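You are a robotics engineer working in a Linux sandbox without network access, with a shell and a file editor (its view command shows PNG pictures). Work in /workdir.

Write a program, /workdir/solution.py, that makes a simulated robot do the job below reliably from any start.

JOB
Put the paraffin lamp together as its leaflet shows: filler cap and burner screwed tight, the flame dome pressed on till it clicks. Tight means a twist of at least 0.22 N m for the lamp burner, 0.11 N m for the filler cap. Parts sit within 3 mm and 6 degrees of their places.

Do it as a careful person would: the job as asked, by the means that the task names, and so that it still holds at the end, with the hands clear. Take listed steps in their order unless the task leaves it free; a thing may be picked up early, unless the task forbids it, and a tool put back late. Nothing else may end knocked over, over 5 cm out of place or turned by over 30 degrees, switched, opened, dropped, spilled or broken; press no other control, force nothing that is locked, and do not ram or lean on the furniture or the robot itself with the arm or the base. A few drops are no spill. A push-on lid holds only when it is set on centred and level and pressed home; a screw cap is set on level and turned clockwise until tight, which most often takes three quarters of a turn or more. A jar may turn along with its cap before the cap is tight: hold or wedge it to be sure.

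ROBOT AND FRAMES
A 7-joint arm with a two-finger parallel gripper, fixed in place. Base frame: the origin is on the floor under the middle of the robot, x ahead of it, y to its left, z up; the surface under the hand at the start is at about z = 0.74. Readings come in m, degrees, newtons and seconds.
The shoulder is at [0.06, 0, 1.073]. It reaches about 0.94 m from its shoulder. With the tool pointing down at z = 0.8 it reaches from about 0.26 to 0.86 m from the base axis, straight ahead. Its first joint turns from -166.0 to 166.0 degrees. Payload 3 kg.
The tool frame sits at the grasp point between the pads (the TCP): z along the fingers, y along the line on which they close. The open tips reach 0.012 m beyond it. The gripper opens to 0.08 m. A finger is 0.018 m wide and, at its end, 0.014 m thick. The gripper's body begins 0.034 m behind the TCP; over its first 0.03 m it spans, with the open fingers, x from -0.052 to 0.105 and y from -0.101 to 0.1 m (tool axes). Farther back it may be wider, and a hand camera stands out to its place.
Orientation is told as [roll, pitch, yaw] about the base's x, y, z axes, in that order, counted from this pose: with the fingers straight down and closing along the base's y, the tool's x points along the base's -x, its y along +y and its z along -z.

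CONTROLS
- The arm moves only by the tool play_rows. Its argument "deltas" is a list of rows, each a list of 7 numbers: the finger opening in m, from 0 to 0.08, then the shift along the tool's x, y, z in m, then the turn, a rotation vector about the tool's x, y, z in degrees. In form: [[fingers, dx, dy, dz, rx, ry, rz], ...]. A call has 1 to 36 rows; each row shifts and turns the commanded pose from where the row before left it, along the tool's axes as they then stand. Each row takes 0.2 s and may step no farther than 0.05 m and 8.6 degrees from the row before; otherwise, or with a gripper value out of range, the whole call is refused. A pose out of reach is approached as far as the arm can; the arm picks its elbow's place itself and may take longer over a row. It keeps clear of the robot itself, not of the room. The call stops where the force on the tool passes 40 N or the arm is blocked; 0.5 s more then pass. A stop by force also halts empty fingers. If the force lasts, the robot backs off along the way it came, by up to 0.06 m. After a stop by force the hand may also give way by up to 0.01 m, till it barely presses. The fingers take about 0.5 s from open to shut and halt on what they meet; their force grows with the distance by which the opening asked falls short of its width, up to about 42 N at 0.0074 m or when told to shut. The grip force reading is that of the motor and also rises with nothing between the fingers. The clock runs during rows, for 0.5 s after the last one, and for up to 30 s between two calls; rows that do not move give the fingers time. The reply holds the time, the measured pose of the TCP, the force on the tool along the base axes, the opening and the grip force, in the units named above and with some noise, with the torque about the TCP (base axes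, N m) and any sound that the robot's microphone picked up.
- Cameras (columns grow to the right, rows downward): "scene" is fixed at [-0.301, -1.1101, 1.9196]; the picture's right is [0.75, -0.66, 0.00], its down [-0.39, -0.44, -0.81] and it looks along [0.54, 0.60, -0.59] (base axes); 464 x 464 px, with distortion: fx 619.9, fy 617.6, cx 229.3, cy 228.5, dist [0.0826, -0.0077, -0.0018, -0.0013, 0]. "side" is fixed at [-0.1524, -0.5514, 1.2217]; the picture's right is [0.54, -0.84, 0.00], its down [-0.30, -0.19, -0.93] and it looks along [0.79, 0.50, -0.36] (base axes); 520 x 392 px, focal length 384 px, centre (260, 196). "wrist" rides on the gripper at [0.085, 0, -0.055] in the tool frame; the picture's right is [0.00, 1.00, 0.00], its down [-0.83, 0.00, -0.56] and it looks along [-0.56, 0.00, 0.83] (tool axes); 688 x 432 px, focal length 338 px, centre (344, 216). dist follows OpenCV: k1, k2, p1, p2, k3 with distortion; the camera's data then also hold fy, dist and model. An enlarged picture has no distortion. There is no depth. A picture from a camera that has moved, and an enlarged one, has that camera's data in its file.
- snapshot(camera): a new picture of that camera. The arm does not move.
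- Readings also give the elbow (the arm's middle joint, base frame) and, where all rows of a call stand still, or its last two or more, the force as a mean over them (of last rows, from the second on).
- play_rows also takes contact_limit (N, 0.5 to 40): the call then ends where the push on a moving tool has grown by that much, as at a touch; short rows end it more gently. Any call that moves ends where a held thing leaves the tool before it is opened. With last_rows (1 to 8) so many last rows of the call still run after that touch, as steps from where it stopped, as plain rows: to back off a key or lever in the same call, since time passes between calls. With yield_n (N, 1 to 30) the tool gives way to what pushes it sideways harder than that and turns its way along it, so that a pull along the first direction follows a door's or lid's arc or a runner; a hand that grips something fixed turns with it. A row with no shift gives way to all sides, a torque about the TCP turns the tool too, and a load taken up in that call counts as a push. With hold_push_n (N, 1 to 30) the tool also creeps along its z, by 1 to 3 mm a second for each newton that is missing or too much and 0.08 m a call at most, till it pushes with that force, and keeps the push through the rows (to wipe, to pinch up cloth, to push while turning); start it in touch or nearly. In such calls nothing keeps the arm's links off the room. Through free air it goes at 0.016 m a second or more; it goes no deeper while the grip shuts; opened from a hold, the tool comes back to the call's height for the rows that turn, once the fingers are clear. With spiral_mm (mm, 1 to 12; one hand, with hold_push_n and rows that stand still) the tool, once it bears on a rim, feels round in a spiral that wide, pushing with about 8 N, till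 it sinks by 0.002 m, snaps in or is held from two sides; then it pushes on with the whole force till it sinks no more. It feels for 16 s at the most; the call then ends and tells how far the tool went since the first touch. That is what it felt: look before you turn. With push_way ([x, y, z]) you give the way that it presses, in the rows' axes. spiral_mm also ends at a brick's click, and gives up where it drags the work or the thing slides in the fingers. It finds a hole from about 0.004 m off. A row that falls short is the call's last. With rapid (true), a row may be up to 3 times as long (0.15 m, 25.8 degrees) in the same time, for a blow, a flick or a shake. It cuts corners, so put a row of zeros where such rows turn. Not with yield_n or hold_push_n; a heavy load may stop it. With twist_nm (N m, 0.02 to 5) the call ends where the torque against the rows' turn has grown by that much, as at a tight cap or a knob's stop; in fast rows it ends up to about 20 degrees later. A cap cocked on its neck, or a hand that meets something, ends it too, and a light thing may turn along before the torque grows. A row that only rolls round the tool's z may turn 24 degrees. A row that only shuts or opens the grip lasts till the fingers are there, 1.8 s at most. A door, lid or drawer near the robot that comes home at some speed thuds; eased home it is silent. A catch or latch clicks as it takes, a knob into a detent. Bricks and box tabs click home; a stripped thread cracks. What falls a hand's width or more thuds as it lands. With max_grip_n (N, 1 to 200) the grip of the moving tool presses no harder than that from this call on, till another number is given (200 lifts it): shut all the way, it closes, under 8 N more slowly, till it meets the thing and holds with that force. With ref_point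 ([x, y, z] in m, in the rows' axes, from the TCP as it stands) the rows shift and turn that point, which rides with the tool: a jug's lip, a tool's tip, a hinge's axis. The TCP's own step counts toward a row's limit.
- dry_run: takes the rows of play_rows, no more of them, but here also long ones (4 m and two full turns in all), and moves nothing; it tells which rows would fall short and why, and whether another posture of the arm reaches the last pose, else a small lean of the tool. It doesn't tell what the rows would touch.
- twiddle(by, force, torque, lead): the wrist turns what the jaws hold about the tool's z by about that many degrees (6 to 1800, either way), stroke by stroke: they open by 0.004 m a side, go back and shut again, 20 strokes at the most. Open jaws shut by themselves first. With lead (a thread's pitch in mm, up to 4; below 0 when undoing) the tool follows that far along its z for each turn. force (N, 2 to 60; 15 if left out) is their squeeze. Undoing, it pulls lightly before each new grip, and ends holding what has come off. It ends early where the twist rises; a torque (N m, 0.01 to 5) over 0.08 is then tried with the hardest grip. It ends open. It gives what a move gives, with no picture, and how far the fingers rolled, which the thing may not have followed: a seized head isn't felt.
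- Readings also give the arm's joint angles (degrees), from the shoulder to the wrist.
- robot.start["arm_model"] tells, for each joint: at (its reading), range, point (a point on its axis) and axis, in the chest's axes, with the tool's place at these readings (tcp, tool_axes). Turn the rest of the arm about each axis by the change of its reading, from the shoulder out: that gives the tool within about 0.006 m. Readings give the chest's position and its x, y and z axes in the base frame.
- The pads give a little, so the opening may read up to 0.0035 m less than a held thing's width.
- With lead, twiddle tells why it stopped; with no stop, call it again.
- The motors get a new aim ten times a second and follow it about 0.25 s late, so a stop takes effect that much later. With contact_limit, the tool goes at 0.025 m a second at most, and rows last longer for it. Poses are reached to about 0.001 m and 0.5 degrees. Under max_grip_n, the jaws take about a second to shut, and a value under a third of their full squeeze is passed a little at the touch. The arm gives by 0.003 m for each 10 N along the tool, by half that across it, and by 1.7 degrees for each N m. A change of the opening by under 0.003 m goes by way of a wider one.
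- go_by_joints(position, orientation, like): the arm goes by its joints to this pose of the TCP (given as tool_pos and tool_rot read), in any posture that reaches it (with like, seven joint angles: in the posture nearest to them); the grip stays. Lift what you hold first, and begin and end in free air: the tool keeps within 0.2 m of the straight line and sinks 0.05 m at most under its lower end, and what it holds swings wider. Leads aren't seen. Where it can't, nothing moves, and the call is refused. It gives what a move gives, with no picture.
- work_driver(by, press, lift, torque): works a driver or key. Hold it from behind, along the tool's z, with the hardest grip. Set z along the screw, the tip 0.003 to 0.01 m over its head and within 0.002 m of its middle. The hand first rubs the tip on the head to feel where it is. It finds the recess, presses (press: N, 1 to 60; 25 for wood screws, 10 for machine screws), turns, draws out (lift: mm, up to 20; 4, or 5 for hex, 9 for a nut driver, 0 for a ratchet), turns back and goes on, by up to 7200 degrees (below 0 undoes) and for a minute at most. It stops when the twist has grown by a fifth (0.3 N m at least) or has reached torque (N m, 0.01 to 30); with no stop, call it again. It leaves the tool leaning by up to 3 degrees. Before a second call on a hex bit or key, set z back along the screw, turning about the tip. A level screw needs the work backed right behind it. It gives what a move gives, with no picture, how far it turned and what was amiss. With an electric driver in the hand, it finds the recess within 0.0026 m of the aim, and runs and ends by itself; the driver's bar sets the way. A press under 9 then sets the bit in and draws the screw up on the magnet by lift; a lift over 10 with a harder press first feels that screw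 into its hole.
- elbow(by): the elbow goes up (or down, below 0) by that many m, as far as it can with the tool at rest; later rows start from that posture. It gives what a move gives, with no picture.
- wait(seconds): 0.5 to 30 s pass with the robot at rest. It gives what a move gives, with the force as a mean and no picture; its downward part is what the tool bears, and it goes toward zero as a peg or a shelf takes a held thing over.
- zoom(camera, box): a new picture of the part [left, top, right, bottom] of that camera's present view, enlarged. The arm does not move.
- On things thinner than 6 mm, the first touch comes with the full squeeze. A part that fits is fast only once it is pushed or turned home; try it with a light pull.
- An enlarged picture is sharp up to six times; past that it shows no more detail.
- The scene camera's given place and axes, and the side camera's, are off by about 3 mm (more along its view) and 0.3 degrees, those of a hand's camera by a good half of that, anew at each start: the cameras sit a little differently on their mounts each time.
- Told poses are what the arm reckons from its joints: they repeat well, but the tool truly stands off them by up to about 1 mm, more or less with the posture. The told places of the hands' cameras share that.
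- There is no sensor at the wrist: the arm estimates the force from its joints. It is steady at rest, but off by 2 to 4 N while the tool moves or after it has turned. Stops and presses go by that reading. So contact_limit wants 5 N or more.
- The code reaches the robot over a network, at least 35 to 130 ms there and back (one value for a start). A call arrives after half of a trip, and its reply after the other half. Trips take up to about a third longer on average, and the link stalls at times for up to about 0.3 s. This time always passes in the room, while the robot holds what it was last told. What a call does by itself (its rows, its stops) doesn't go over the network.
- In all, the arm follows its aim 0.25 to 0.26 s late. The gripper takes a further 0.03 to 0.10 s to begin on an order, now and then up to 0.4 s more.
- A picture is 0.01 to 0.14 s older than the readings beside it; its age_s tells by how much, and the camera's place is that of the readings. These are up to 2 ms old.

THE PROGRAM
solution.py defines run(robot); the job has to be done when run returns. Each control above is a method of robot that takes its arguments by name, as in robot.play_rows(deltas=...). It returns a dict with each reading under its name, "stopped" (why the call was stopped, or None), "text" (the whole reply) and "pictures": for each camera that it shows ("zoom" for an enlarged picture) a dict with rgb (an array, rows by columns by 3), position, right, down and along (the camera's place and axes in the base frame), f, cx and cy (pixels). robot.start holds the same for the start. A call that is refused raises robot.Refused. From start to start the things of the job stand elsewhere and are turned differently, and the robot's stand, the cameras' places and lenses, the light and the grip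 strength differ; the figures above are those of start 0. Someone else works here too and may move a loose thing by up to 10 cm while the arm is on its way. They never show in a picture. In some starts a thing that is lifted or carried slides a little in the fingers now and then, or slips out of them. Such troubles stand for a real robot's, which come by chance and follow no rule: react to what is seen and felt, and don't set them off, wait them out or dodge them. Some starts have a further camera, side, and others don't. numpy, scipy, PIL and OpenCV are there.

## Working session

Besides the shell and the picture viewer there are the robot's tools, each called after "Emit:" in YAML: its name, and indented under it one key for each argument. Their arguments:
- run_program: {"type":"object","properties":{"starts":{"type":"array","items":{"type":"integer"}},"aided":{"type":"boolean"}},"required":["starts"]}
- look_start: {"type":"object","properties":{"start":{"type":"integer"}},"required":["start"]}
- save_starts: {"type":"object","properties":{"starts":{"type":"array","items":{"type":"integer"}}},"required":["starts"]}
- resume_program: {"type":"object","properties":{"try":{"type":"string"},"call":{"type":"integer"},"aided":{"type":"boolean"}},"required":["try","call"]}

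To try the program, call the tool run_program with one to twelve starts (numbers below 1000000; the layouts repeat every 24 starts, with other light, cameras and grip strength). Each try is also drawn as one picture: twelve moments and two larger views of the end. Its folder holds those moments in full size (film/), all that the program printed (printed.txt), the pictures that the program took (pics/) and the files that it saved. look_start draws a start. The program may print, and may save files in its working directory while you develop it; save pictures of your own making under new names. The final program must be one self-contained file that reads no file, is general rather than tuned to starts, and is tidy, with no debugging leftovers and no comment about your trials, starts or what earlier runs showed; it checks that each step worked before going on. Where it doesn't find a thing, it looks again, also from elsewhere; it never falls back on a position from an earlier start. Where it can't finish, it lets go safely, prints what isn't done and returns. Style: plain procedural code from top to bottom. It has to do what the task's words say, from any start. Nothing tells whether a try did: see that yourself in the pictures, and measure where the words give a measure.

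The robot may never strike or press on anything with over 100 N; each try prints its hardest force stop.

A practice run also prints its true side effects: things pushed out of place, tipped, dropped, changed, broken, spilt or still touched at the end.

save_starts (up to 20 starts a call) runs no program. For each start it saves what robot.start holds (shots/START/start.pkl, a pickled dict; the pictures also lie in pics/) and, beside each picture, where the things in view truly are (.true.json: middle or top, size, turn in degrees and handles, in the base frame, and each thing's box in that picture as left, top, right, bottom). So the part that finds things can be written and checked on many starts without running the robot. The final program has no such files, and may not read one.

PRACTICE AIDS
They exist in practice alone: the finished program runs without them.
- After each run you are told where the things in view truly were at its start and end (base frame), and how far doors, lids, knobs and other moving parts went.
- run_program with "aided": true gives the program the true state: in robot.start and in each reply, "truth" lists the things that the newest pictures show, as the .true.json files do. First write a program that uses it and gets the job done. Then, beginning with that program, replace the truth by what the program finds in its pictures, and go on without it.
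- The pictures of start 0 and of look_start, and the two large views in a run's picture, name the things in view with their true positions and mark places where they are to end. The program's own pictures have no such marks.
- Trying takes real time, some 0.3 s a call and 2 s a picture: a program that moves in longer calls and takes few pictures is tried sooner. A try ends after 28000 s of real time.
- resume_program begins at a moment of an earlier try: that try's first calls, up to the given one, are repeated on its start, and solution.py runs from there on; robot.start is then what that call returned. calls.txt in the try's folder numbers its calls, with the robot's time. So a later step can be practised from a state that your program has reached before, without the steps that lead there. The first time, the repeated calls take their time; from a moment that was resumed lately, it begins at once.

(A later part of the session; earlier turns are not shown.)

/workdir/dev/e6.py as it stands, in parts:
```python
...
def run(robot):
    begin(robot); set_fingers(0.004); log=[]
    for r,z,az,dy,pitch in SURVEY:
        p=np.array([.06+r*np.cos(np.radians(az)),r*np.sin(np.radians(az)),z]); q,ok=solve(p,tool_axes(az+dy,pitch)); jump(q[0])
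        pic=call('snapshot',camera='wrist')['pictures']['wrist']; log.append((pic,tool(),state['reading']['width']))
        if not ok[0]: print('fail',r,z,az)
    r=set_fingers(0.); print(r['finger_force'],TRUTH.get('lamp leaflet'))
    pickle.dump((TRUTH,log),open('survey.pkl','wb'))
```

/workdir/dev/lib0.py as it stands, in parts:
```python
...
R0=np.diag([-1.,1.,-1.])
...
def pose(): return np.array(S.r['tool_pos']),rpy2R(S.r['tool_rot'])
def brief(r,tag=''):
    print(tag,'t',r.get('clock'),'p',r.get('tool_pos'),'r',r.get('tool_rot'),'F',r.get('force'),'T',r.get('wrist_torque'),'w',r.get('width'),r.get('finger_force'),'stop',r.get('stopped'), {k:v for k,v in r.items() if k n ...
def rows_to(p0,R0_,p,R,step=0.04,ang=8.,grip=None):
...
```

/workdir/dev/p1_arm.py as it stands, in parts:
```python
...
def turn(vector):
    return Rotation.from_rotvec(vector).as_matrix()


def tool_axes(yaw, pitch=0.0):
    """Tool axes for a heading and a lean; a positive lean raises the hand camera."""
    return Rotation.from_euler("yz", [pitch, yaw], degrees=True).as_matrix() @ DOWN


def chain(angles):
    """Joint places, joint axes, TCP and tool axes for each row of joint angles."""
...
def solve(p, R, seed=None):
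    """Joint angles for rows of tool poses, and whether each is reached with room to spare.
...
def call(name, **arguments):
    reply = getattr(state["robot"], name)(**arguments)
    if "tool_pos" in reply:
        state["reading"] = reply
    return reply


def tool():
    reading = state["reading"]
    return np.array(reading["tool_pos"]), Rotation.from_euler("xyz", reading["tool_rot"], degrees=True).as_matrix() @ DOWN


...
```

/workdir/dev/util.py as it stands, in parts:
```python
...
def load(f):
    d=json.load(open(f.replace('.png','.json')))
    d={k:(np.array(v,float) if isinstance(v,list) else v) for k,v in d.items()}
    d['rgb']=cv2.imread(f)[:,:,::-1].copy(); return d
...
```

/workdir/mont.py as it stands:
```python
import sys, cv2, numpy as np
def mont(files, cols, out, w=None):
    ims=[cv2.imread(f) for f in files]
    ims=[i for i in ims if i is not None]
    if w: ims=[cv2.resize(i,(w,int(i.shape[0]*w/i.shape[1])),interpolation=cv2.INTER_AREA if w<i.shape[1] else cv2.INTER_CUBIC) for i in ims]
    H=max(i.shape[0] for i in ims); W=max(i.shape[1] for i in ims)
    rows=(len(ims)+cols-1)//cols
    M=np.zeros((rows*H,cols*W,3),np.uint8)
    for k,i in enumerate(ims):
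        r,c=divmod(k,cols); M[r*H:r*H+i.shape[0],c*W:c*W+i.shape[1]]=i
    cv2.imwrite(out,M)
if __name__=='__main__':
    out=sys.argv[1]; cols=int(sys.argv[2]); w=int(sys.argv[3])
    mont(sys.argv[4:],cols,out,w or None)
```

View /workdir/tmp/a.png

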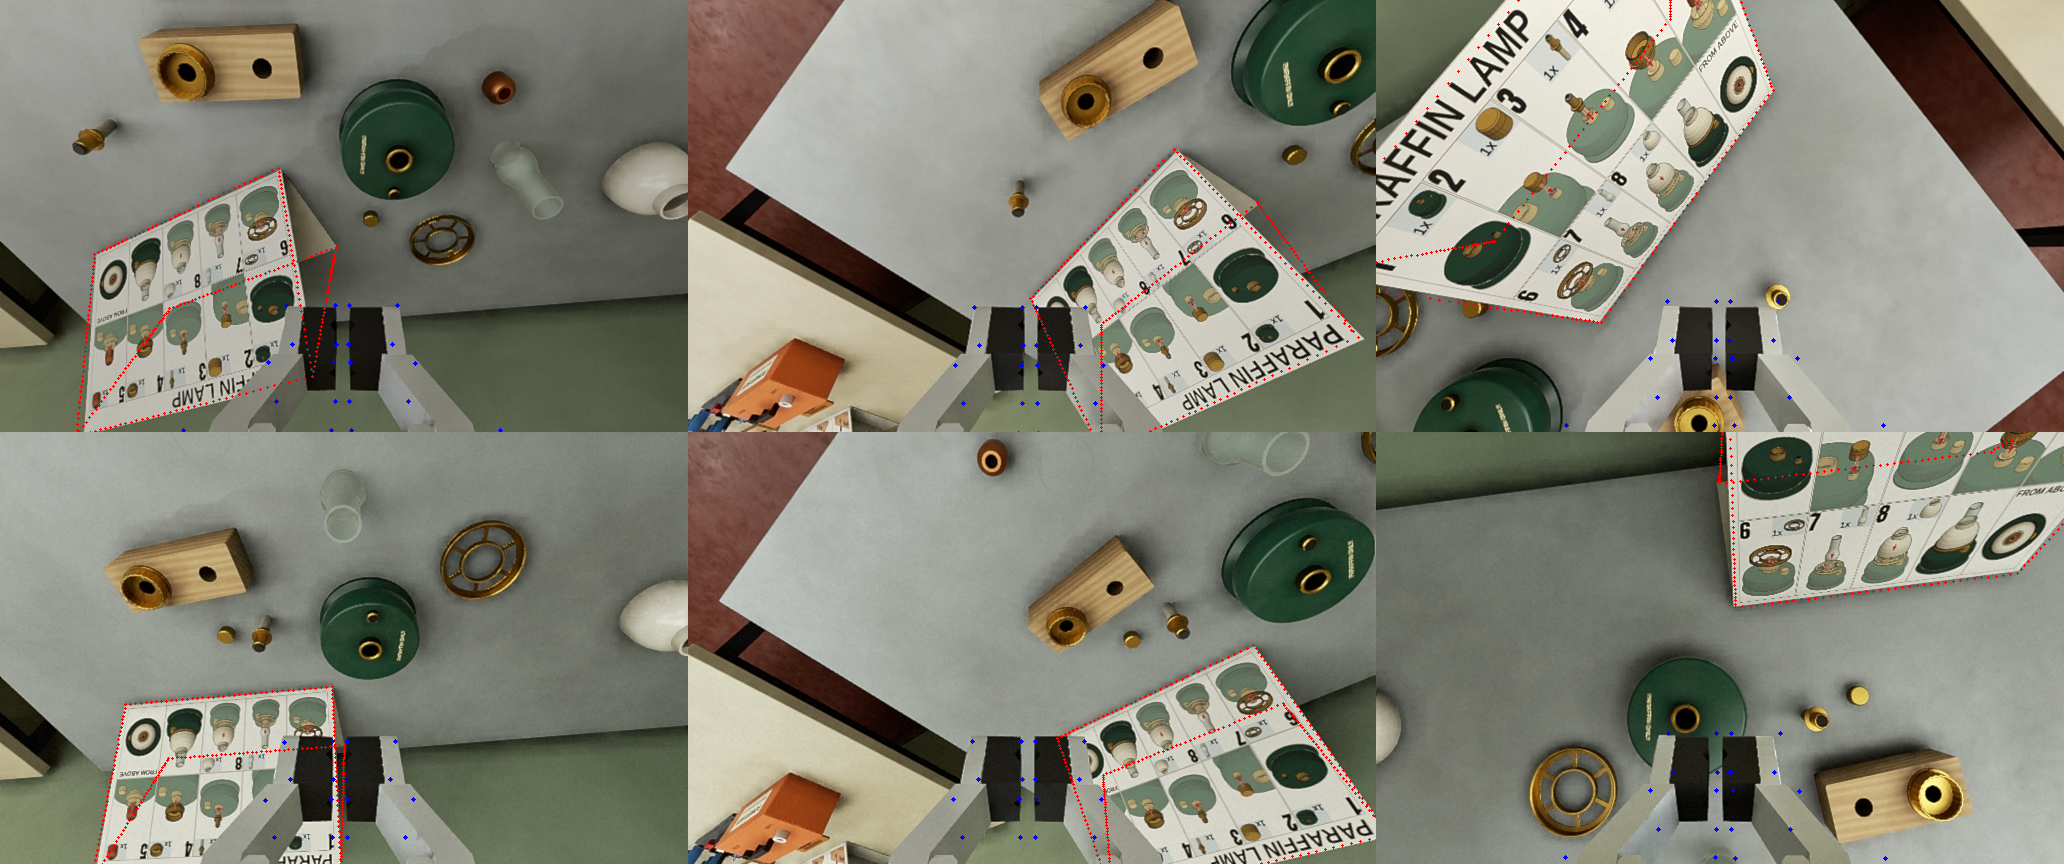

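```bash
cd /workdir; grep -n "def zoom_on" -A14 dev/lib0.py; cat > dev/p0_head.py <<'E'
import cv2
import numpy as np
from scipy.spatial.transform import Rotation

TABLE = 0.74
UP = np.array([0.0, 0.0, 1.0])
DOWN = np.diag([-1.0, 1.0, -1.0])

# Profiles of the round things: (radius, height) in mm, up the outside and down the inside.
PROFILES = {
    "tank": [(77.5, 0), (77.5, 5), (66, 14), (68.5, 18), (73.8, 27), (75.8, 45), (73, 62), (68.5, 66), (0, 66)],
    "neck": [(16.5, 66), (16.5, 78.7), (15.5, 80), (13.6, 80), (12.3, 78.5), (12.3, 66)],
    "spout": [(7.9, 66), (7.9, 75.8), (6.6, 77), (6.2, 77), (0, 77)],
    "cap": [(13.2, 0), (13.2, 15.2), (11.7, 16.7), (0, 16.7)],
    "wick": [(8, 0), (8, 39), (10.3, 39), (10.3, 50), (15.4, 50), (15.4, 51.3), (14.5, 52.2), (9.4, 52.2),
             (9.4, 74.8), (8.4, 75.9), (7.5, 75.9), (7.5, 78), (6.8, 78.8), (0, 78.8)],
    "burner": [(29.5, 11.5), (29.5, 15.5), (26.2, 16.2), (26.1, 30.2), (25.4, 31), (24.4, 31), (23.2, 29.6),
               (23.2, 16.1), (10.3, 15.9), (10.4, 12)],
    "dome": [(17.3, 0), (17.3, 24.8), (14.8, 31.1), (10.4, 35), (7.3, 35), (7.3, 26)],
    "ring": [(57.35, 0), (57.35, 12.2), (54.6, 12), (54.6, 2.1), (48.6, 2), (48.5, 0)],
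    "hub": [(29.6, 0), (29.5, 10.7), (27.3, 10.4), (27.2, 0)],
    "chimney": [(22.5, 0), (22.4, 17), (26.1, 33.2), (26.2, 42.2), (19.2, 67.8), (17.9, 79), (17.9, 135), (15, 135)],
    "shade": [(53.3, 0), (53.3, 13.3), (52.5, 26), (48.2, 41.8), (36, 59.9), (25.2, 68), (25.2, 84), (22.1, 84),
              (22.2, 68)],
}
PROFILES = {name: np.array(profile) / 1000 for name, profile in PROFILES.items()}
PIECES = {"tank": ["tank", "neck"], "ring": ["ring", "hub"]}

# How a loose thing shows: its colour, the height of its bottom and bands of (height, inner, outer radius), in mm.
LOOKS = {
    "tank": ("green", 0, [(20, 20, 66), (45, 20, 73), (65, 20, 68)]),
    "shade": ("white", 0, [(10, 20, 51), (40, 25, 47), (60, 25, 35)]),
    "ring": ("brass", 0, [(6, 50, 57), (6, 26, 30)]),
    "burner": ("brass", 44, [(14, 12, 28), (29, 12, 25)]),
    "dome": ("copper", 0, [(5, 0, 16), (22, 0, 16)]),
    "wick": ("brass", 0, [(43, 0, 9), (51, 0, 14), (65, 0, 8)]),
    "cap": ("brass", 0, [(3, 0, 12), (15, 0, 12)]),
    "chimney": ("glass", 0, [(10, 0, 20), (40, 0, 24), (85, 0, 16), (125, 0, 16)]),
}

# The leaflet and the burner's holder: half length and cross-section (depth, height), in m.
PRISMS = {
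    "leaflet": (0.21, [(-0.097, 0), (0.097, 0), (0.045, 0.265)]),
    "holder": (0.085, [(-0.035, 0), (0.035, 0), (0.035, 0.055), (-0.035, 0.055)]),
}

state = {}
E
cat > dev/p2_vision.py <<'E'


# ---------------------------------------------------------------- pictures

def camera(picture):
    """Place and axes (right, down, along) of the hand camera, with its mounting error taken out."""
    hand = picture["hand"][1]
    axes = np.column_stack([picture["right"], picture["down"], picture["along"]])
    return picture["position"] + hand @ state["mount"][:3], turn(hand @ state["mount"][3:]) @ axes


def project(picture, points):
    eye, axes = camera(picture)
    local = (points - eye) @ axes
    return picture["f"] * local[..., :2] / np.maximum(local[..., 2:], 1e-3) + [picture["cx"] - 0.5, picture["cy"] - 0.5]


def sample(image, pixels):
    return cv2.remap(image, pixels.astype("f"), None, cv2.INTER_LINEAR)


def cover(picture, mask, points, margin):
    """Blank the part of a mask that the hull of these points covers."""
    eye, axes = camera(picture)
    points = points[(points - eye) @ axes[:, 2] > 0.02]
    if len(points) > 2:
        hull = cv2.convexHull(np.round(project(picture, points)).astype(np.int32))
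        cv2.fillConvexPoly(mask, hull, 0)
        cv2.polylines(mask, [hull], True, 0, 2 * margin + 1)


def prepare(picture, hand, opening):
    """Add to a picture what the searches need: its edges, and where the fingers leave the view free."""
    picture = dict(picture, hand=hand)
    picture["smooth"] = cv2.GaussianBlur(picture["rgb"].astype("f"), (0, 0), 0.9)
    gx, gy = (cv2.Sobel(picture["smooth"], -1, *order) / 8 for order in ((1, 0), (0, 1)))
    strength = (gx * gx + gy * gy).sum(2, keepdims=True) + 12
    picture["grain"] = np.dstack([(gx * gx - gy * gy).sum(2), 2 * (gx * gy).sum(2)]) / strength
    picture["free"] = np.ones(picture["rgb"].shape[:2], "f")
    for side in (-1, 1):
        for piece in (((0.014, 0.0115), (0.016, -0.008)), ((0.017, -0.006), (0.033, -0.035))):
            corners = [(x, side * (opening / 2 + y), z) for width, z in piece for y in (0, width) for x in (-0.01, 0.01)]
            cover(picture, picture["free"], hand[0] + corners @ hand[1].T, 3)
    return picture


def shoot(centre=None, radius=None):
    """A picture of the hand camera; given a ball in space, enlarged round it."""
    if centre is None:
        picture = call("snapshot", camera="wrist")["pictures"]["wrist"]
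    else:
        view = wide_view(*tool())
        size = np.array(view["rgb"].shape[1::-1])
        seen = project(view, centre + radius * np.vstack([np.eye(3), -np.eye(3)])).clip(0, size)
        half = size * np.clip(0.6 * (np.ptp(seen, axis=0) / size).max(), 0.1, 0.5)
        middle = np.clip((seen.min(0) + seen.max(0)) / 2, half, size - half)
        box = np.concatenate([middle - half, middle + half]).astype(int).tolist()
        picture = call("zoom", camera="wrist", box=box)["pictures"]["zoom"]
    return prepare(picture, tool(), state["reading"]["width"])


def wide_view(p, R):
    """The hand camera's data for a tool pose."""
    first, (p0, R0) = state["first view"]
    view = dict(first, hand=(p, R), position=p + R @ R0.T @ (first["position"] - p0))
    view.update({axis: R @ R0.T @ first[axis] for axis in ("right", "down", "along")})
    return view


# ---------------------------------------------------------------- finding things by their colours

def tones(picture):
    """Redness, blueness and brightness of each pixel, against those of the grey table."""
    red, green, blue = cv2.split(np.log(cv2.GaussianBlur(picture["smooth"], (0, 0), 0.7) + 6))
    tone = np.dstack([red - green, blue - green, green])
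    grey = (np.abs(tone[..., :2] - [0, -0.06]).max(2) < 0.12) & (picture["free"] > 0)
    return cv2.split(tone - np.median(tone[grey] if grey.any() else tone[0], axis=0))


def colour_map(picture, colour):
    if "tones" not in picture:
        picture["tones"] = tones(picture)
    red, blue, bright = picture["tones"]
    if colour == "green":
        found = (red < -0.25) & (bright < -0.2)
    elif colour == "white":
        found = (np.abs(red - 0.05) < 0.05) & (blue > -0.16) & (bright + 8 * red > 0.4)
    elif colour == "glass":
        found = (np.abs(red + 0.06) < 0.035) & (np.abs(blue + 0.06) < 0.06)
    elif colour == "wood":
        found = (np.abs(red - 0.25) < 0.1) & (np.abs(blue + 1.5 * red) < 0.13)
    elif colour == "copper":
        found = (red > 0.4) & (red + 0.33 * blue > 0.22)
    elif colour == "brass":
        found = (red > 0.02) & (blue < -0.12 - 1.6 * red)
    else:
        shine = cv2.morphologyEx(bright + 4 * np.clip(red, -0.05, 0.05), cv2.MORPH_CLOSE, np.ones((21, 21)))
        return np.clip(2 * shine, 0, 1)
    return found.astype("f")


def sweep(pictures, colour, patterns, cell):
    """Slide patterns of weighted points (x, y, height, weight) over the table.

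    Gives, for each pattern and grid place, how well the points show that colour in all pictures."""
    grid = np.stack(np.meshgrid(np.arange(0.15, 1.2, cell), np.arange(-0.72, 0.66, cell), [TABLE]), -1)[:, :, 0]
    maps = [np.dstack([colour_map(picture, colour) * picture["open"], picture["open"]]) for picture in pictures]
    scores = np.zeros((len(patterns), *grid.shape[:2]), "f")
    for height in np.unique(patterns[0][:, 2]):
        total = sum(sample(image, project(picture, grid + height * UP)) for image, picture in zip(maps, pictures))
        layer = total[..., 0] / (total[..., 1] + 0.7)
        for score, pattern in zip(scores, patterns):
            points = pattern[pattern[:, 2] == height]
            cells = np.round(points[:, :2] / cell).astype(int)
            reach = np.abs(cells).max()
            kernel = np.zeros((2 * reach + 1, 2 * reach + 1), "f")
            np.add.at(kernel, (cells[:, 1] + reach, cells[:, 0] + reach), points[:, 3])
            score += cv2.filter2D(layer, -1, kernel, borderType=cv2.BORDER_CONSTANT)
    return grid, scores


def circle(radius, height, count=72):
    angle = np.linspace(0, 2 * np.pi, count, endpoint=False)
    return np.column_stack([radius * np.cos(angle), radius * np.sin(angle), np.full(count, height)])


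def weighted(inside, outside):
    return np.vstack([np.c_[inside, np.full(len(inside), 1 / len(inside))],
                      np.c_[outside, np.full(len(outside), -1 / len(outside))]])


def find_prism(name, pictures):
    """Find the leaflet by its white face, or the holder by its wooden top."""
    half = PRISMS[name][0]
    if name == "leaflet":
        rows = [(-0.097 + 0.536 * z, z) for z in (0.01, 0.06, 0.13, 0.2, 0.255)]
        inside = [(x, y, z) for y, z in rows for x in np.linspace(0.008 - half, half - 0.008, 15)]
        inside += [(x, y, z) for y, z in rows for x in (0.008 - half, half - 0.008)] * 6
        outside = [(x, y, z) for y, z in rows for x in (-0.01 - half, half + 0.01)] * 3
        outside += [(x, rows[0][0] - 0.02, rows[0][1]) for x in np.linspace(-half, half, 25)]
        colour, yaws = "paper", np.arange(-150, -29, 2)
    else:
        inside = [(x, y, 0.055) for x in np.linspace(-0.08, 0.08, 25) for y in np.linspace(-0.03, 0.03, 9)]
        outside = [(x, y, 0.055) for x in np.linspace(-0.09, 0.09, 25) for y in (-0.045, 0.045)]
        outside += [(x, y, 0.055) for x in (-0.095, 0.095) for y in np.linspace(-0.035, 0.035, 15)]
        colour, yaws = "wood", np.arange(0, 180, 3)
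    turns = turn(np.outer(np.radians(yaws), UP))
    grid, scores = sweep(pictures, colour, [weighted(inside @ R.T, outside @ R.T) for R in turns], 0.004)
    best = np.unravel_index(scores.argmax(), scores.shape)
    state["things"][name] = grid[best[1:]], turns[best[0]]
    return scores[best]


def find_round(name, pictures):
    """Find a loose round thing: its colour proposes places and its edges decide among them."""
    colour, bottom, bands = LOOKS[name]
    inside = [circle(r, bottom + z) for z, inner, outer in bands for r in np.linspace(inner, outer, 8)[1:]]
    outside = [circle(r, bottom + z) for z, inner, outer in bands if outer > 0.6 * bands[0][2] for r in (outer + 7, outer + 12)]
    grid, (score,) = sweep(pictures, colour, [weighted(np.vstack(inside) / 1000, np.vstack(outside) / 1000)], 0.002)
    proposals = []
    for _ in range(4):
        best = np.unravel_index(score.argmax(), score.shape)
        state["things"][name] = grid[best] + bottom / 1000 * UP, np.eye(3)
        agreement = slide([name], pictures, patch(0.012, 0.0015))
        proposals.append((score[best] + agreement, score[best], agreement, state["things"][name]))
        score[np.linalg.norm(grid - grid[best], axis=2) < 0.03] = 0
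    proposals.sort(key=lambda proposal: -proposal[0])
    state["things"][name] = proposals[0][3]
    return proposals


def hull_points(name):
    p, R = state["things"][name]
    if name in PRISMS:
        half, section = PRISMS[name]
        corners = np.array([(x, y, z) for x in (-half, half) for y, z in section])
        points = np.linspace(corners[:, None], corners[None], 9).reshape(-1, 3)
    else:
        points = np.vstack([circle(r, z, 24) for r, z in PROFILES[name]])
    return p + points @ R.T


# ---------------------------------------------------------------- measuring things by their edges

def hides(profile, points, eye):
    """Which of the points a body of revolution hides from the eye (all in the body's frame)."""
    a, b = profile[:-1], profile[1:]
    way = (eye - points) / np.linalg.norm(eye - points, axis=1, keepdims=True)
    rise = np.where(np.abs(b[:, 1] - a[:, 1]) < 1e-6, 1e-6, b[:, 1] - a[:, 1])
    slope = (b[:, 0] - a[:, 0]) / rise
    r0, r1 = a[:, 0] + slope * (points[:, 2:] - a[:, 1]), slope * way[:, 2:]
    A = (way[:, :2] ** 2).sum(1, keepdims=True) - r1 ** 2
    B = (way[:, :2] * points[:, :2]).sum(1, keepdims=True) - r0 * r1
    D = B * B - A * ((points[:, :2] ** 2).sum(1, keepdims=True) - r0 ** 2)
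    t = (-B + np.multiply.outer([-1, 1], np.sqrt(np.abs(D)))) / A
    share = (points[:, 2:] + t * way[:, 2:] - a[:, 1]) / rise
    return ((D > 0) & (t > 0.0006) & (share >= 0) & (share <= 1)).any((0, 2))


def contour(profile, eye, step):
    """Points and directions of the rims and flanks that a body of revolution shows to the eye."""
    sides = np.diff(profile, axis=0)
    normals = sides[:, ::-1] * [1, -1] / np.linalg.norm(sides, axis=1, keepdims=True)
    away, heading = np.hypot(*eye[:2]), np.arctan2(eye[1], eye[0])
    points, ways = [], []
    for k, (r, z) in enumerate(profile):
        if r > 0:
            rim = circle(r, z, max(12, int(2 * np.pi * r / step)))
            before, after = normals[max(k - 1, 0)], normals[min(k, len(sides) - 1)]
            faces = [n[0] * (rim[:, :2] @ eye[:2] / r - r) + n[1] * (eye[2] - z) > 0 for n in (before, after)]
            convex = before[0] * after[1] > before[1] * after[0]
            sharp = before @ after < 0.85 or k in (0, len(sides))
            rim = rim[(faces[0] != faces[1]) & convex | faces[0] & faces[1] & sharp]
            points.append(rim)
            ways.append(np.cross(UP, rim))
    for (r, z), side, normal in zip(profile, sides, normals):
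        grazing = (normal[0] * r + normal[1] * (z - eye[2])) / (normal[0] * away + 1e-9)
        count = round(np.linalg.norm(side) * away / np.linalg.norm(eye) / step)
        if normal[0] > 0.05 and abs(grazing) < 1 and count:
            for angle in heading + np.arccos(grazing) * np.array([-1, 1]):
                plane = np.array([[np.cos(angle), np.sin(angle), 0], UP])
                points.append(([r, z] + np.outer((np.arange(count) + 0.5) / count, side)) @ plane)
                ways.append(np.tile(side @ plane, (count, 1)))
    return np.vstack(points), np.vstack(ways)


def outline(names, picture):
    """Points on the edges of these things that a picture should show, and the pixel normals there."""
    eye = camera(picture)[0]
    points, ways = [], []
    for name in names:
        p, R = state["things"][name]
        for piece in PIECES.get(name, [name]):
            step = 4 * np.linalg.norm(eye - p - PROFILES[piece][:, 1].mean() * UP) / picture["f"]
            local, way = contour(PROFILES[piece], (eye - p) @ R, step)
            points.append(p + local @ R.T)
            ways.append(way @ R.T)
    points, ways = np.vstack(points), np.vstack(ways)
    pixels = project(picture, points)
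    along = project(picture, points + 1e-4 * ways / np.linalg.norm(ways, axis=1, keepdims=True)) - pixels
    seen = ((pixels > 3) & (pixels < np.array(picture["rgb"].shape[1::-1]) - 4)).all(1)
    seen &= (sample(picture["free"], pixels[None])[0] > 0.9) | ((points - picture["hand"][0]) @ picture["hand"][1][:, 0] > 0.012)
    for name, (p, R) in state["things"].items():
        if name in PROFILES and name != "chimney":
            for piece in PIECES.get(name, [name]):
                seen[seen] = ~hides(PROFILES[piece], (points[seen] - p) @ R, (eye - p) @ R)
    along = along[seen] / np.linalg.norm(along[seen], axis=1, keepdims=True)
    return points[seen], along[:, ::-1] * [-1, 1]


def patch(reach, step, axes=np.eye(3)[:2]):
    """Shifts on a square grid in the plane of two axes."""
    ticks = np.arange(-round(reach / step), round(reach / step) + 1) * step
    return np.stack(np.meshgrid(ticks, ticks), -1).reshape(-1, 2) @ axes


def displace(names, shift, tilt=np.zeros(3)):
    pivot = state["things"][names[0]][0]
    for name in names:
        p, R = state["things"][name]
        state["things"][name] = pivot + shift + turn(tilt) @ (p - pivot), turn(tilt) @ R


def slide(names, pictures, shifts):
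    """Move things by the shift that lays their outline best on the pictures' edges; gives that agreement."""
    total, count = np.zeros(len(shifts)), 40
    for picture in pictures:
        points, normals = outline(names, picture)
        if len(points):
            grain = sample(picture["grain"], project(picture, points + shifts[:, None]))
            total += grain[..., 0] @ (normals[:, 0] ** 2 - normals[:, 1] ** 2) + grain[..., 1] @ (2 * normals.prod(1))
            count += len(points)
    displace(names, shifts[total.argmax()])
    return total.max() / count


def nearest_edges(picture, pixels, normals, reach):
    """How far along each normal the nearest edge lies, in pixels, and how strong it is."""
    ticks = np.arange(-reach - 1, reach + 1.01, 0.5)
    line = pixels[:, None] + ticks[:, None] * normals[:, None]
    colours = sum(sample(picture["smooth"], line + k * normals[:, None, ::-1] * [-1, 1]) for k in (-1.5, 0, 1.5)) / 3
    slope = np.linalg.norm(colours[:, 2:] - colours[:, :-2], axis=2)
    peaks = (slope[:, 1:-1] >= slope[:, :-2]) & (slope[:, 1:-1] > slope[:, 2:])
    merit = peaks * np.minimum(slope[:, 1:-1], 25) * np.exp(-(ticks[2:-2] / reach) ** 2)
    rows, best = np.arange(len(pixels)), merit.argmax(1)
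    a, b, c = (slope[rows, best + k] for k in range(3))
    return ticks[best + 2] + 0.25 * (a - c) / np.minimum(a - 2 * b + c, -1e-6), b * (merit.max(1) > 0)


def refine(names, pictures, freedom, mount=False):
    """Fit things to the pictures' edges; gives the share of their outline that is confirmed.

    Each row of `freedom` is a likely move (shift and tilt). With `mount` the camera's mounting is fitted too."""
    ways = np.zeros((len(freedom) + 6 * mount, 12))
    ways[:len(freedom), :6] = freedom
    if mount:
        ways[-6:, 6:] = np.diag([0.002] * 3 + [0.004] * 3)
    moved = np.zeros(len(ways))
    for window in (0.002, 0.0012, 0.0008, 0.0006, 0.0005, 0.0005):
        A, b, confirmed = np.eye(len(ways)), -moved, []
        for picture in pictures:
            points, normals = outline(names, picture)
            if len(points) < 10:
                continue
            eye, hand = camera(picture)[0], picture["hand"][1]
            pixels = project(picture, points)
            scale = picture["f"] / np.linalg.norm(points.mean(0) - eye)
            reach = max(2, round(window * scale))
            gap, strength = nearest_edges(picture, pixels, normals, reach)
            G = np.column_stack([((project(picture, points + e) - pixels) * normals).sum(1) for e in 1e-5 * np.eye(3)]) / 1e-5
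            J = np.hstack([G, np.cross(points - state["things"][names[0]][0], G), -G @ hand, -np.cross(points - eye, G) @ hand]) @ ways.T
            weight = np.clip(strength / 8, 0, 1) ** 2 / (1 + (gap / (0.4 * reach)) ** 2) / (0.0005 * scale) ** 2
            A, b = A + J.T @ (J * weight[:, None]), b + J.T @ (weight * gap)
            confirmed += list((strength > 3) & (np.abs(gap) < max(1, 0.0003 * scale)))
        step = np.linalg.solve(A, b)
        moved += step
        displace(names, *np.split(step @ ways[:, :6], 2))
        state["mount"] = state["mount"] + step @ ways[:, 6:]
    return sum(confirmed) / (len(confirmed) + 20)
E
cat > tmp/t_survey.py <<'E'
import pickle,sys,time
src=''.join(open(f'/workdir/dev/{f}.py').read() for f in('p0_head','p1_arm','p2_vision')); exec(src)
N={'tank':'lamp tank','shade':'lamp shade','ring':'shade ring','burner':'lamp burner','dome':'flame dome','wick':'wick tube','cap':'filler cap','chimney':'lamp chimney','leaflet':'lamp leaflet','holder':'wooden wick holder'}
for s in map(int,sys.argv[1:]):
    T,log=pickle.load(open(f'/workdir/runs/011_start{s}/survey.pkl','rb')); t0=time.time()
    state.update(mount=np.zeros(6),things={})
    pics=[prepare(*l) for l in log]
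    for p in pics: p['open']=p['free'].copy()
    out=f'{s}: '
    for n in('leaflet','holder'):
        sc=find_prism(n,pics); p,R=state['things'][n]; yaw=np.degrees(np.arctan2(R[1,0],R[0,0]))
        out+=f"{n} {sc:.2f} "+(f"{((p[:2]-T[N[n]]['centre'][:2])*1000).round()} {(yaw-T[N[n]]['yaw']+90)%180-90:.0f} " if N[n] in T else f'{p[:2].round(3)} {yaw:.0f} ')
        if n=='leaflet':
            for p in pics: cover(p,p['open'],hull_points(n),2)
    print(out); out='   '
    for n in LOOKS:
        pr=find_round(n,pics); q=refine([n],pics,np.eye(6)[:2]*.005)
        e=np.linalg.norm(state['things'][n][0][:2]-T[N[n]]['centre'][:2])*1000
        alt=[x for x in pr if np.linalg.norm(x[3][0]-pr[0][3][0])>.015]
        out+=f"{n[:4]} {e:.0f} ({pr[0][1]:.2f},{pr[0][2]:.2f},{q:.2f}|{alt[0][1]:.2f},{alt[0][2]:.2f}) "
        if n!='chimney':
            for p in pics: cover(p,p['open'],hull_points(n),1)
    print(out,round(time.time()-t0,1))
E
python3 tmp/t_survey.py 0 1 2 3 4 5 6 7 8 9 10 11
```

```text
49:def zoom_on(P,rad):
50-    c=wristcam(); u=proj(c,P); h=max(36,c['f']*rad/np.linalg.norm(P-c['position'])); w=h*688/432
51-    h=min(h,216);w=min(w,344)
52-    u=np.clip(u,[w,h],[688-w,432-h])
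53-    return note(S.robot.zoom(camera='wrist',box=[int(u[0]-w),int(u[1]-h),int(u[0]+w),int(u[1]+h)]))Traceback (most recent call last):
  File "/workdir/tmp/t_survey.py", line 11, in <module>
    sc=find_prism(n,pics); p,R=state['things'][n]; yaw=np.degrees(np.arctan2(R[1,0],R[0,0]))
  File "<string>", line 310, in find_prism
  File "<string>", line 277, in sweep
    return umr_maximum(a, axis, None, out, keepdims, initial, where)
ValueError: zero-size array to reduction operation maximum which has no identity
```

```bash
cd /workdir; sed -i 's/points = pattern\[pattern\[:, 2\] == height\]/points = pattern[np.isclose(pattern[:, 2], height)]/' dev/p2_vision.py; python3 tmp/t_survey.py 0 1 2 3 4 5 6 7 8 9 10 11
```

```text
0: leaflet 0.47 [ 0.934 -0.388] -104 holder 0.46 [-21.  41.] -1 
   tank 3 (0.30,0.63,0.45|0.25,0.22) shad 7 (0.40,0.69,0.57|0.32,0.18) ring 5 (0.56,0.74,0.53|0.22,0.20) burn 4 (0.66,0.59,0.51|0.20,0.06) dome 4 (0.71,0.54,0.39|0.35,0.14) wick 4 (0.59,0.38,0.42|0.16,0.15) cap 1 (0.68,0.49,0.51|0.15,0.13) chim 2 (0.48,0.35,0.42|0.21,0.15)  8.4
1: leaflet 0.47 [ 0.994 -0.352] -88 holder 0.43 [-14.  42.] 21 
   tank 2 (0.31,0.75,0.55|0.23,0.23) shad 3 (0.42,0.81,0.75|0.24,0.22) ring 2 (0.64,0.76,0.67|0.17,0.13) burn 1 (0.62,0.66,0.65|0.20,0.06) dome 2 (0.69,0.65,0.60|0.34,0.15) wick 2 (0.64,0.52,0.59|0.08,0.07) cap 3 (0.78,0.65,0.70|0.30,0.10) chim 2 (0.50,0.48,0.56|0.10,0.09)  9.6
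2: leaflet 0.48 [2. 5.] 1 holder 0.36 [-11.  57.] 5 
   tank 1 (0.32,0.71,0.54|0.28,0.23) shad 2 (0.39,0.76,0.66|0.32,0.21) ring 1 (0.60,0.77,0.67|0.22,0.23) burn 3 (0.63,0.64,0.58|0.27,0.08) dome 2 (0.30,0.68,0.82|0.42,0.10) wick 1 (0.62,0.52,0.55|0.34,0.09) cap 1 (0.79,0.64,0.66|0.07,0.12) chim 2 (0.46,0.56,0.67|0.11,0.09)  8.3
3: leaflet 0.47 [ 0.902 -0.456] -80 holder 0.50 [-28.  42.] 1 
   tank 2 (0.31,0.73,0.58|0.27,0.26) shad 2 (0.43,0.76,0.55|0.15,0.20) ring 2 (0.58,0.76,0.67|0.24,0.20) burn 2 (0.61,0.65,0.61|0.12,0.13) dome 2 (0.67,0.64,0.56|0.35,0.12) wick 1 (0.65,0.53,0.61|0.15,0.17) cap 1 (0.72,0.56,0.58|0.18,0.10) chim 2 (0.47,0.43,0.54|0.09,0.10)  8.4
4: leaflet 0.46 [ 0.934 -0.504] -90 holder 0.42 [-1.  6.] -1 
   tank 1 (0.39,0.72,0.65|0.30,0.27) shad 1 (0.41,0.83,0.86|0.27,0.23) ring 1 (0.62,0.79,0.80|0.16,0.43) burn 2 (0.60,0.74,0.72|0.19,0.09) dome 1 (0.67,0.70,0.73|0.37,0.14) wick 1 (0.60,0.56,0.72|0.16,0.15) cap 1 (0.72,0.62,0.77|0.25,0.18) chim 1 (0.47,0.61,0.80|0.09,0.07)  8.6
5: leaflet 0.58 [1. 1.] 1 holder 0.46 [-8. 45.] 0 
   tank 1 (0.33,0.72,0.51|0.27,0.27) shad 1 (0.40,0.78,0.65|0.31,0.32) ring 3 (0.63,0.75,0.68|0.21,0.14) burn 1 (0.64,0.66,0.69|0.25,0.14) dome 3 (0.75,0.68,0.55|0.40,0.07) wick 1 (0.58,0.56,0.57|0.41,0.11) cap 2 (0.81,0.68,0.59|0.40,0.11) chim 1 (0.36,0.48,0.61|0.10,0.07)  8.9
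6: leaflet 0.46 [ 1.062 -0.18 ] -92 holder 0.47 [-1. 49.] 2 
   tank 1 (0.30,0.79,0.63|0.23,0.28) shad 2 (0.41,0.81,0.87|0.24,0.25) ring 1 (0.64,0.77,0.75|0.18,0.45) burn 0 (0.62,0.69,0.69|0.21,0.12) dome 1 (0.65,0.69,0.73|0.37,0.07) wick 0 (0.61,0.57,0.78|0.34,0.10) cap 1 (0.83,0.75,0.78|0.05,0.10) chim 2 (0.49,0.44,0.63|0.18,0.13)  9.4
7: leaflet 0.45 [ 0.994 -0.36 ] -88 holder 0.45 [-4.  7.] -4 
   tank 2 (0.34,0.72,0.49|0.25,0.20) shad 2 (0.41,0.75,0.52|0.24,0.24) ring 2 (0.50,0.73,0.54|0.18,0.38) burn 2 (0.59,0.60,0.48|0.18,0.25) dome 3 (0.61,0.55,0.46|0.38,0.11) wick 4 (0.63,0.49,0.61|0.32,0.13) cap 4 (0.67,0.66,0.51|0.16,0.13) chim 1 (0.47,0.35,0.41|0.10,0.08)  8.4
8: leaflet 0.49 [6. 2.] 1 holder 0.48 [-6.  6.] 0 
   tank 2 (0.34,0.73,0.52|0.27,0.25) shad 2 (0.42,0.79,0.68|0.30,0.24) ring 1 (0.53,0.71,0.60|0.25,0.30) burn 4 (0.71,0.66,0.55|0.20,0.12) dome 2 (0.70,0.67,0.58|0.41,0.08) wick 3 (0.63,0.56,0.64|0.36,0.05) cap 2 (0.79,0.63,0.59|0.13,0.15) chim 2 (0.42,0.46,0.62|0.10,0.10)  8.8
9: leaflet 0.44 [ 1.038 -0.364] -82 holder 0.44 [-2.  4.] -1 
   tank 2 (0.35,0.68,0.53|0.27,0.20) shad 4 (0.38,0.66,0.56|0.27,0.16) ring 2 (0.67,0.79,0.77|0.17,0.46) burn 1 (0.55,0.59,0.50|0.18,0.09) dome 3 (0.68,0.61,0.62|0.37,0.11) wick 4 (0.60,0.45,0.61|0.19,0.08) cap 2 (0.60,0.48,0.55|0.27,0.16) chim 2 (0.44,0.37,0.50|0.11,0.08)  9.6
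10: leaflet 0.49 [ 0.946 -0.368] -90 holder 0.49 [-19.  48.] -6 
   tank 0 (0.32,0.73,0.53|0.26,0.24) shad 2 (0.41,0.79,0.56|0.28,0.23) ring 2 (0.53,0.77,0.58|0.17,0.18) burn 2 (0.62,0.67,0.54|0.18,0.12) dome 1 (0.76,0.67,0.54|0.34,0.16) wick 1 (0.61,0.49,0.56|0.23,0.14) cap 1 (0.68,0.51,0.49|0.04,0.11) chim 1 (0.48,0.41,0.47|0.23,0.08)  9.2
11: leaflet 0.41 [ 1.046 -0.388] -94 holder 0.42 [2. 4.] -2 
   tank 4 (0.35,0.63,0.48|0.29,0.21) shad 6 (0.41,0.65,0.59|0.16,0.17) ring 4 (0.56,0.73,0.63|0.18,0.48) burn 5 (0.52,0.56,0.57|0.26,0.08) dome 6 (0.61,0.51,0.55|0.36,0.10) wick 3 (0.60,0.40,0.51|0.35,0.08) cap 5 (0.73,0.48,0.55|0.10,0.14) chim 5 (0.36,0.35,0.54|0.08,0.06)  8.7
```

```bash
cd /workdir; python3 - <<'E'
import pickle,numpy as np
s=pickle.load(open('shots/5/start.pkl','rb'))
src=''.join(open(f'/workdir/dev/{f}.py').read() for f in('p0_head','p1_arm')); exec(src)
print(s.keys()); m={k:np.array(v,float) for k,v in s['arm_model'].items()}
state.update(model=m,chest=np.array(s['chest position'])); state['shoulder']=m['point'][0]+state['chest']
print(m['range'].tolist())
q,ok=solve([.6,0,.8],tool_axes(0)); pl,ax,p,R=chain(q); print(q.round(),pl.round(3),ax.round(2))
for r in (.45,.55,.65,.75,.8,.85,.9):
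  for pit in(62,):
    ys=np.arange(90,271,15); q,ok=solve([[.06+r,0,.82]]*len(ys),[tool_axes(y,pit) for y in ys]); print(r,pit,ys[ok],q[6].round())
E
ls runs/004_start5 runs/004_start5/pics runs/010_start5 | head -60
```

```text
dict_keys(['stopped', 'text', 'clock', 'tool_pos', 'tool_rot', 'force', 'wrist_torque', 'width', 'finger_force', 'joint angles', 'elbow', 'chest position', 'chest axes', 'pictures', 'arm_model'])
[[-164.0, 164.0], [-99.0, 99.0], [-164.0, 164.0], [6.0, 174.0], [-164.0, 164.0], [-33.0, 179.0], [-209.0, 119.0]]
[[ -0.  26.  -0. 129.  -0.  25.  -0.]] [[[ 0.06   0.     1.073]
  [ 0.06   0.     1.073]
  [ 0.2    0.     1.356]
  [ 0.274  0.     1.32 ]
  [ 0.512 -0.     1.007]
  [ 0.512 -0.     1.007]
  [ 0.6   -0.     0.9  ]]] [[[ 0.    0.    1.  ]
  [ 0.    1.    0.  ]
  [ 0.44 -0.    0.9 ]
  [ 0.    1.   -0.  ]
  [ 0.42 -0.   -0.91]
  [ 0.    1.   -0.  ]
  [-0.   -0.   -1.  ]]]
0.45 62 [ 90 105 120 135 150 225 240 255 270] [  -0.   33.    0.  168.   -0.  -27. -180.]
0.55 62 [ 90 105 120 135 150 225 240 255 270] [  -0.   38.    0.  153.   -0.  -27. -180.]
0.65 62 [ 90 105 120 135 150 225 240 255 270] [  -0.   47.    0.  129.   -0.  -27. -180.]
0.75 62 [ 90 105 120 135 150 210 225 240 255 270] [  -0.   57.    0.  103.   -0.  -27. -180.]
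0.8 62 [105 120 135 150 165 210 225 240 255] [  -0.   64.    0.   88.   -0.  -27. -180.]
0.85 62 [120 135 150 165 180 195 225 240] [  -0.   72.    0.   70.   -0.  -24. -180.]
0.9 62 [150 165 180] [  -0.   88.    0.   39.    0.   -9. -180.]
runs/004_start5:
calls.txt
film
film.png
pics
printed.txt
solution.py

runs/004_start5/pics:
000_scene.json
000_scene.png
000_side.json
000_side.png
000_wrist.json
000_wrist.png
006_zoom.json
006_zoom.png
007_zoom.json
007_zoom.png
013_zoom.json
013_zoom.png
014_zoom.json
014_zoom.png
020_zoom.json
020_zoom.png
021_zoom.json
021_zoom.png
022_zoom.json
022_zoom.png
024_zoom.json
024_zoom.png
027_wrist.json
027_wrist.png
029_zoom.json
029_zoom.png
032_zoom.json
032_zoom.png
035_wrist.json
035_wrist.png
036_scene.json
036_scene.png

runs/010_start5:
calls.txt
film
film.png
pics
printed.txt
solution.py
```

```bash
cd /workdir; python3 mont.py tmp/a.png 4 500 runs/004_start5/pics/0{06,07,13,14,20,21,22,24}_zoom.png
```

```text
(no output)
```

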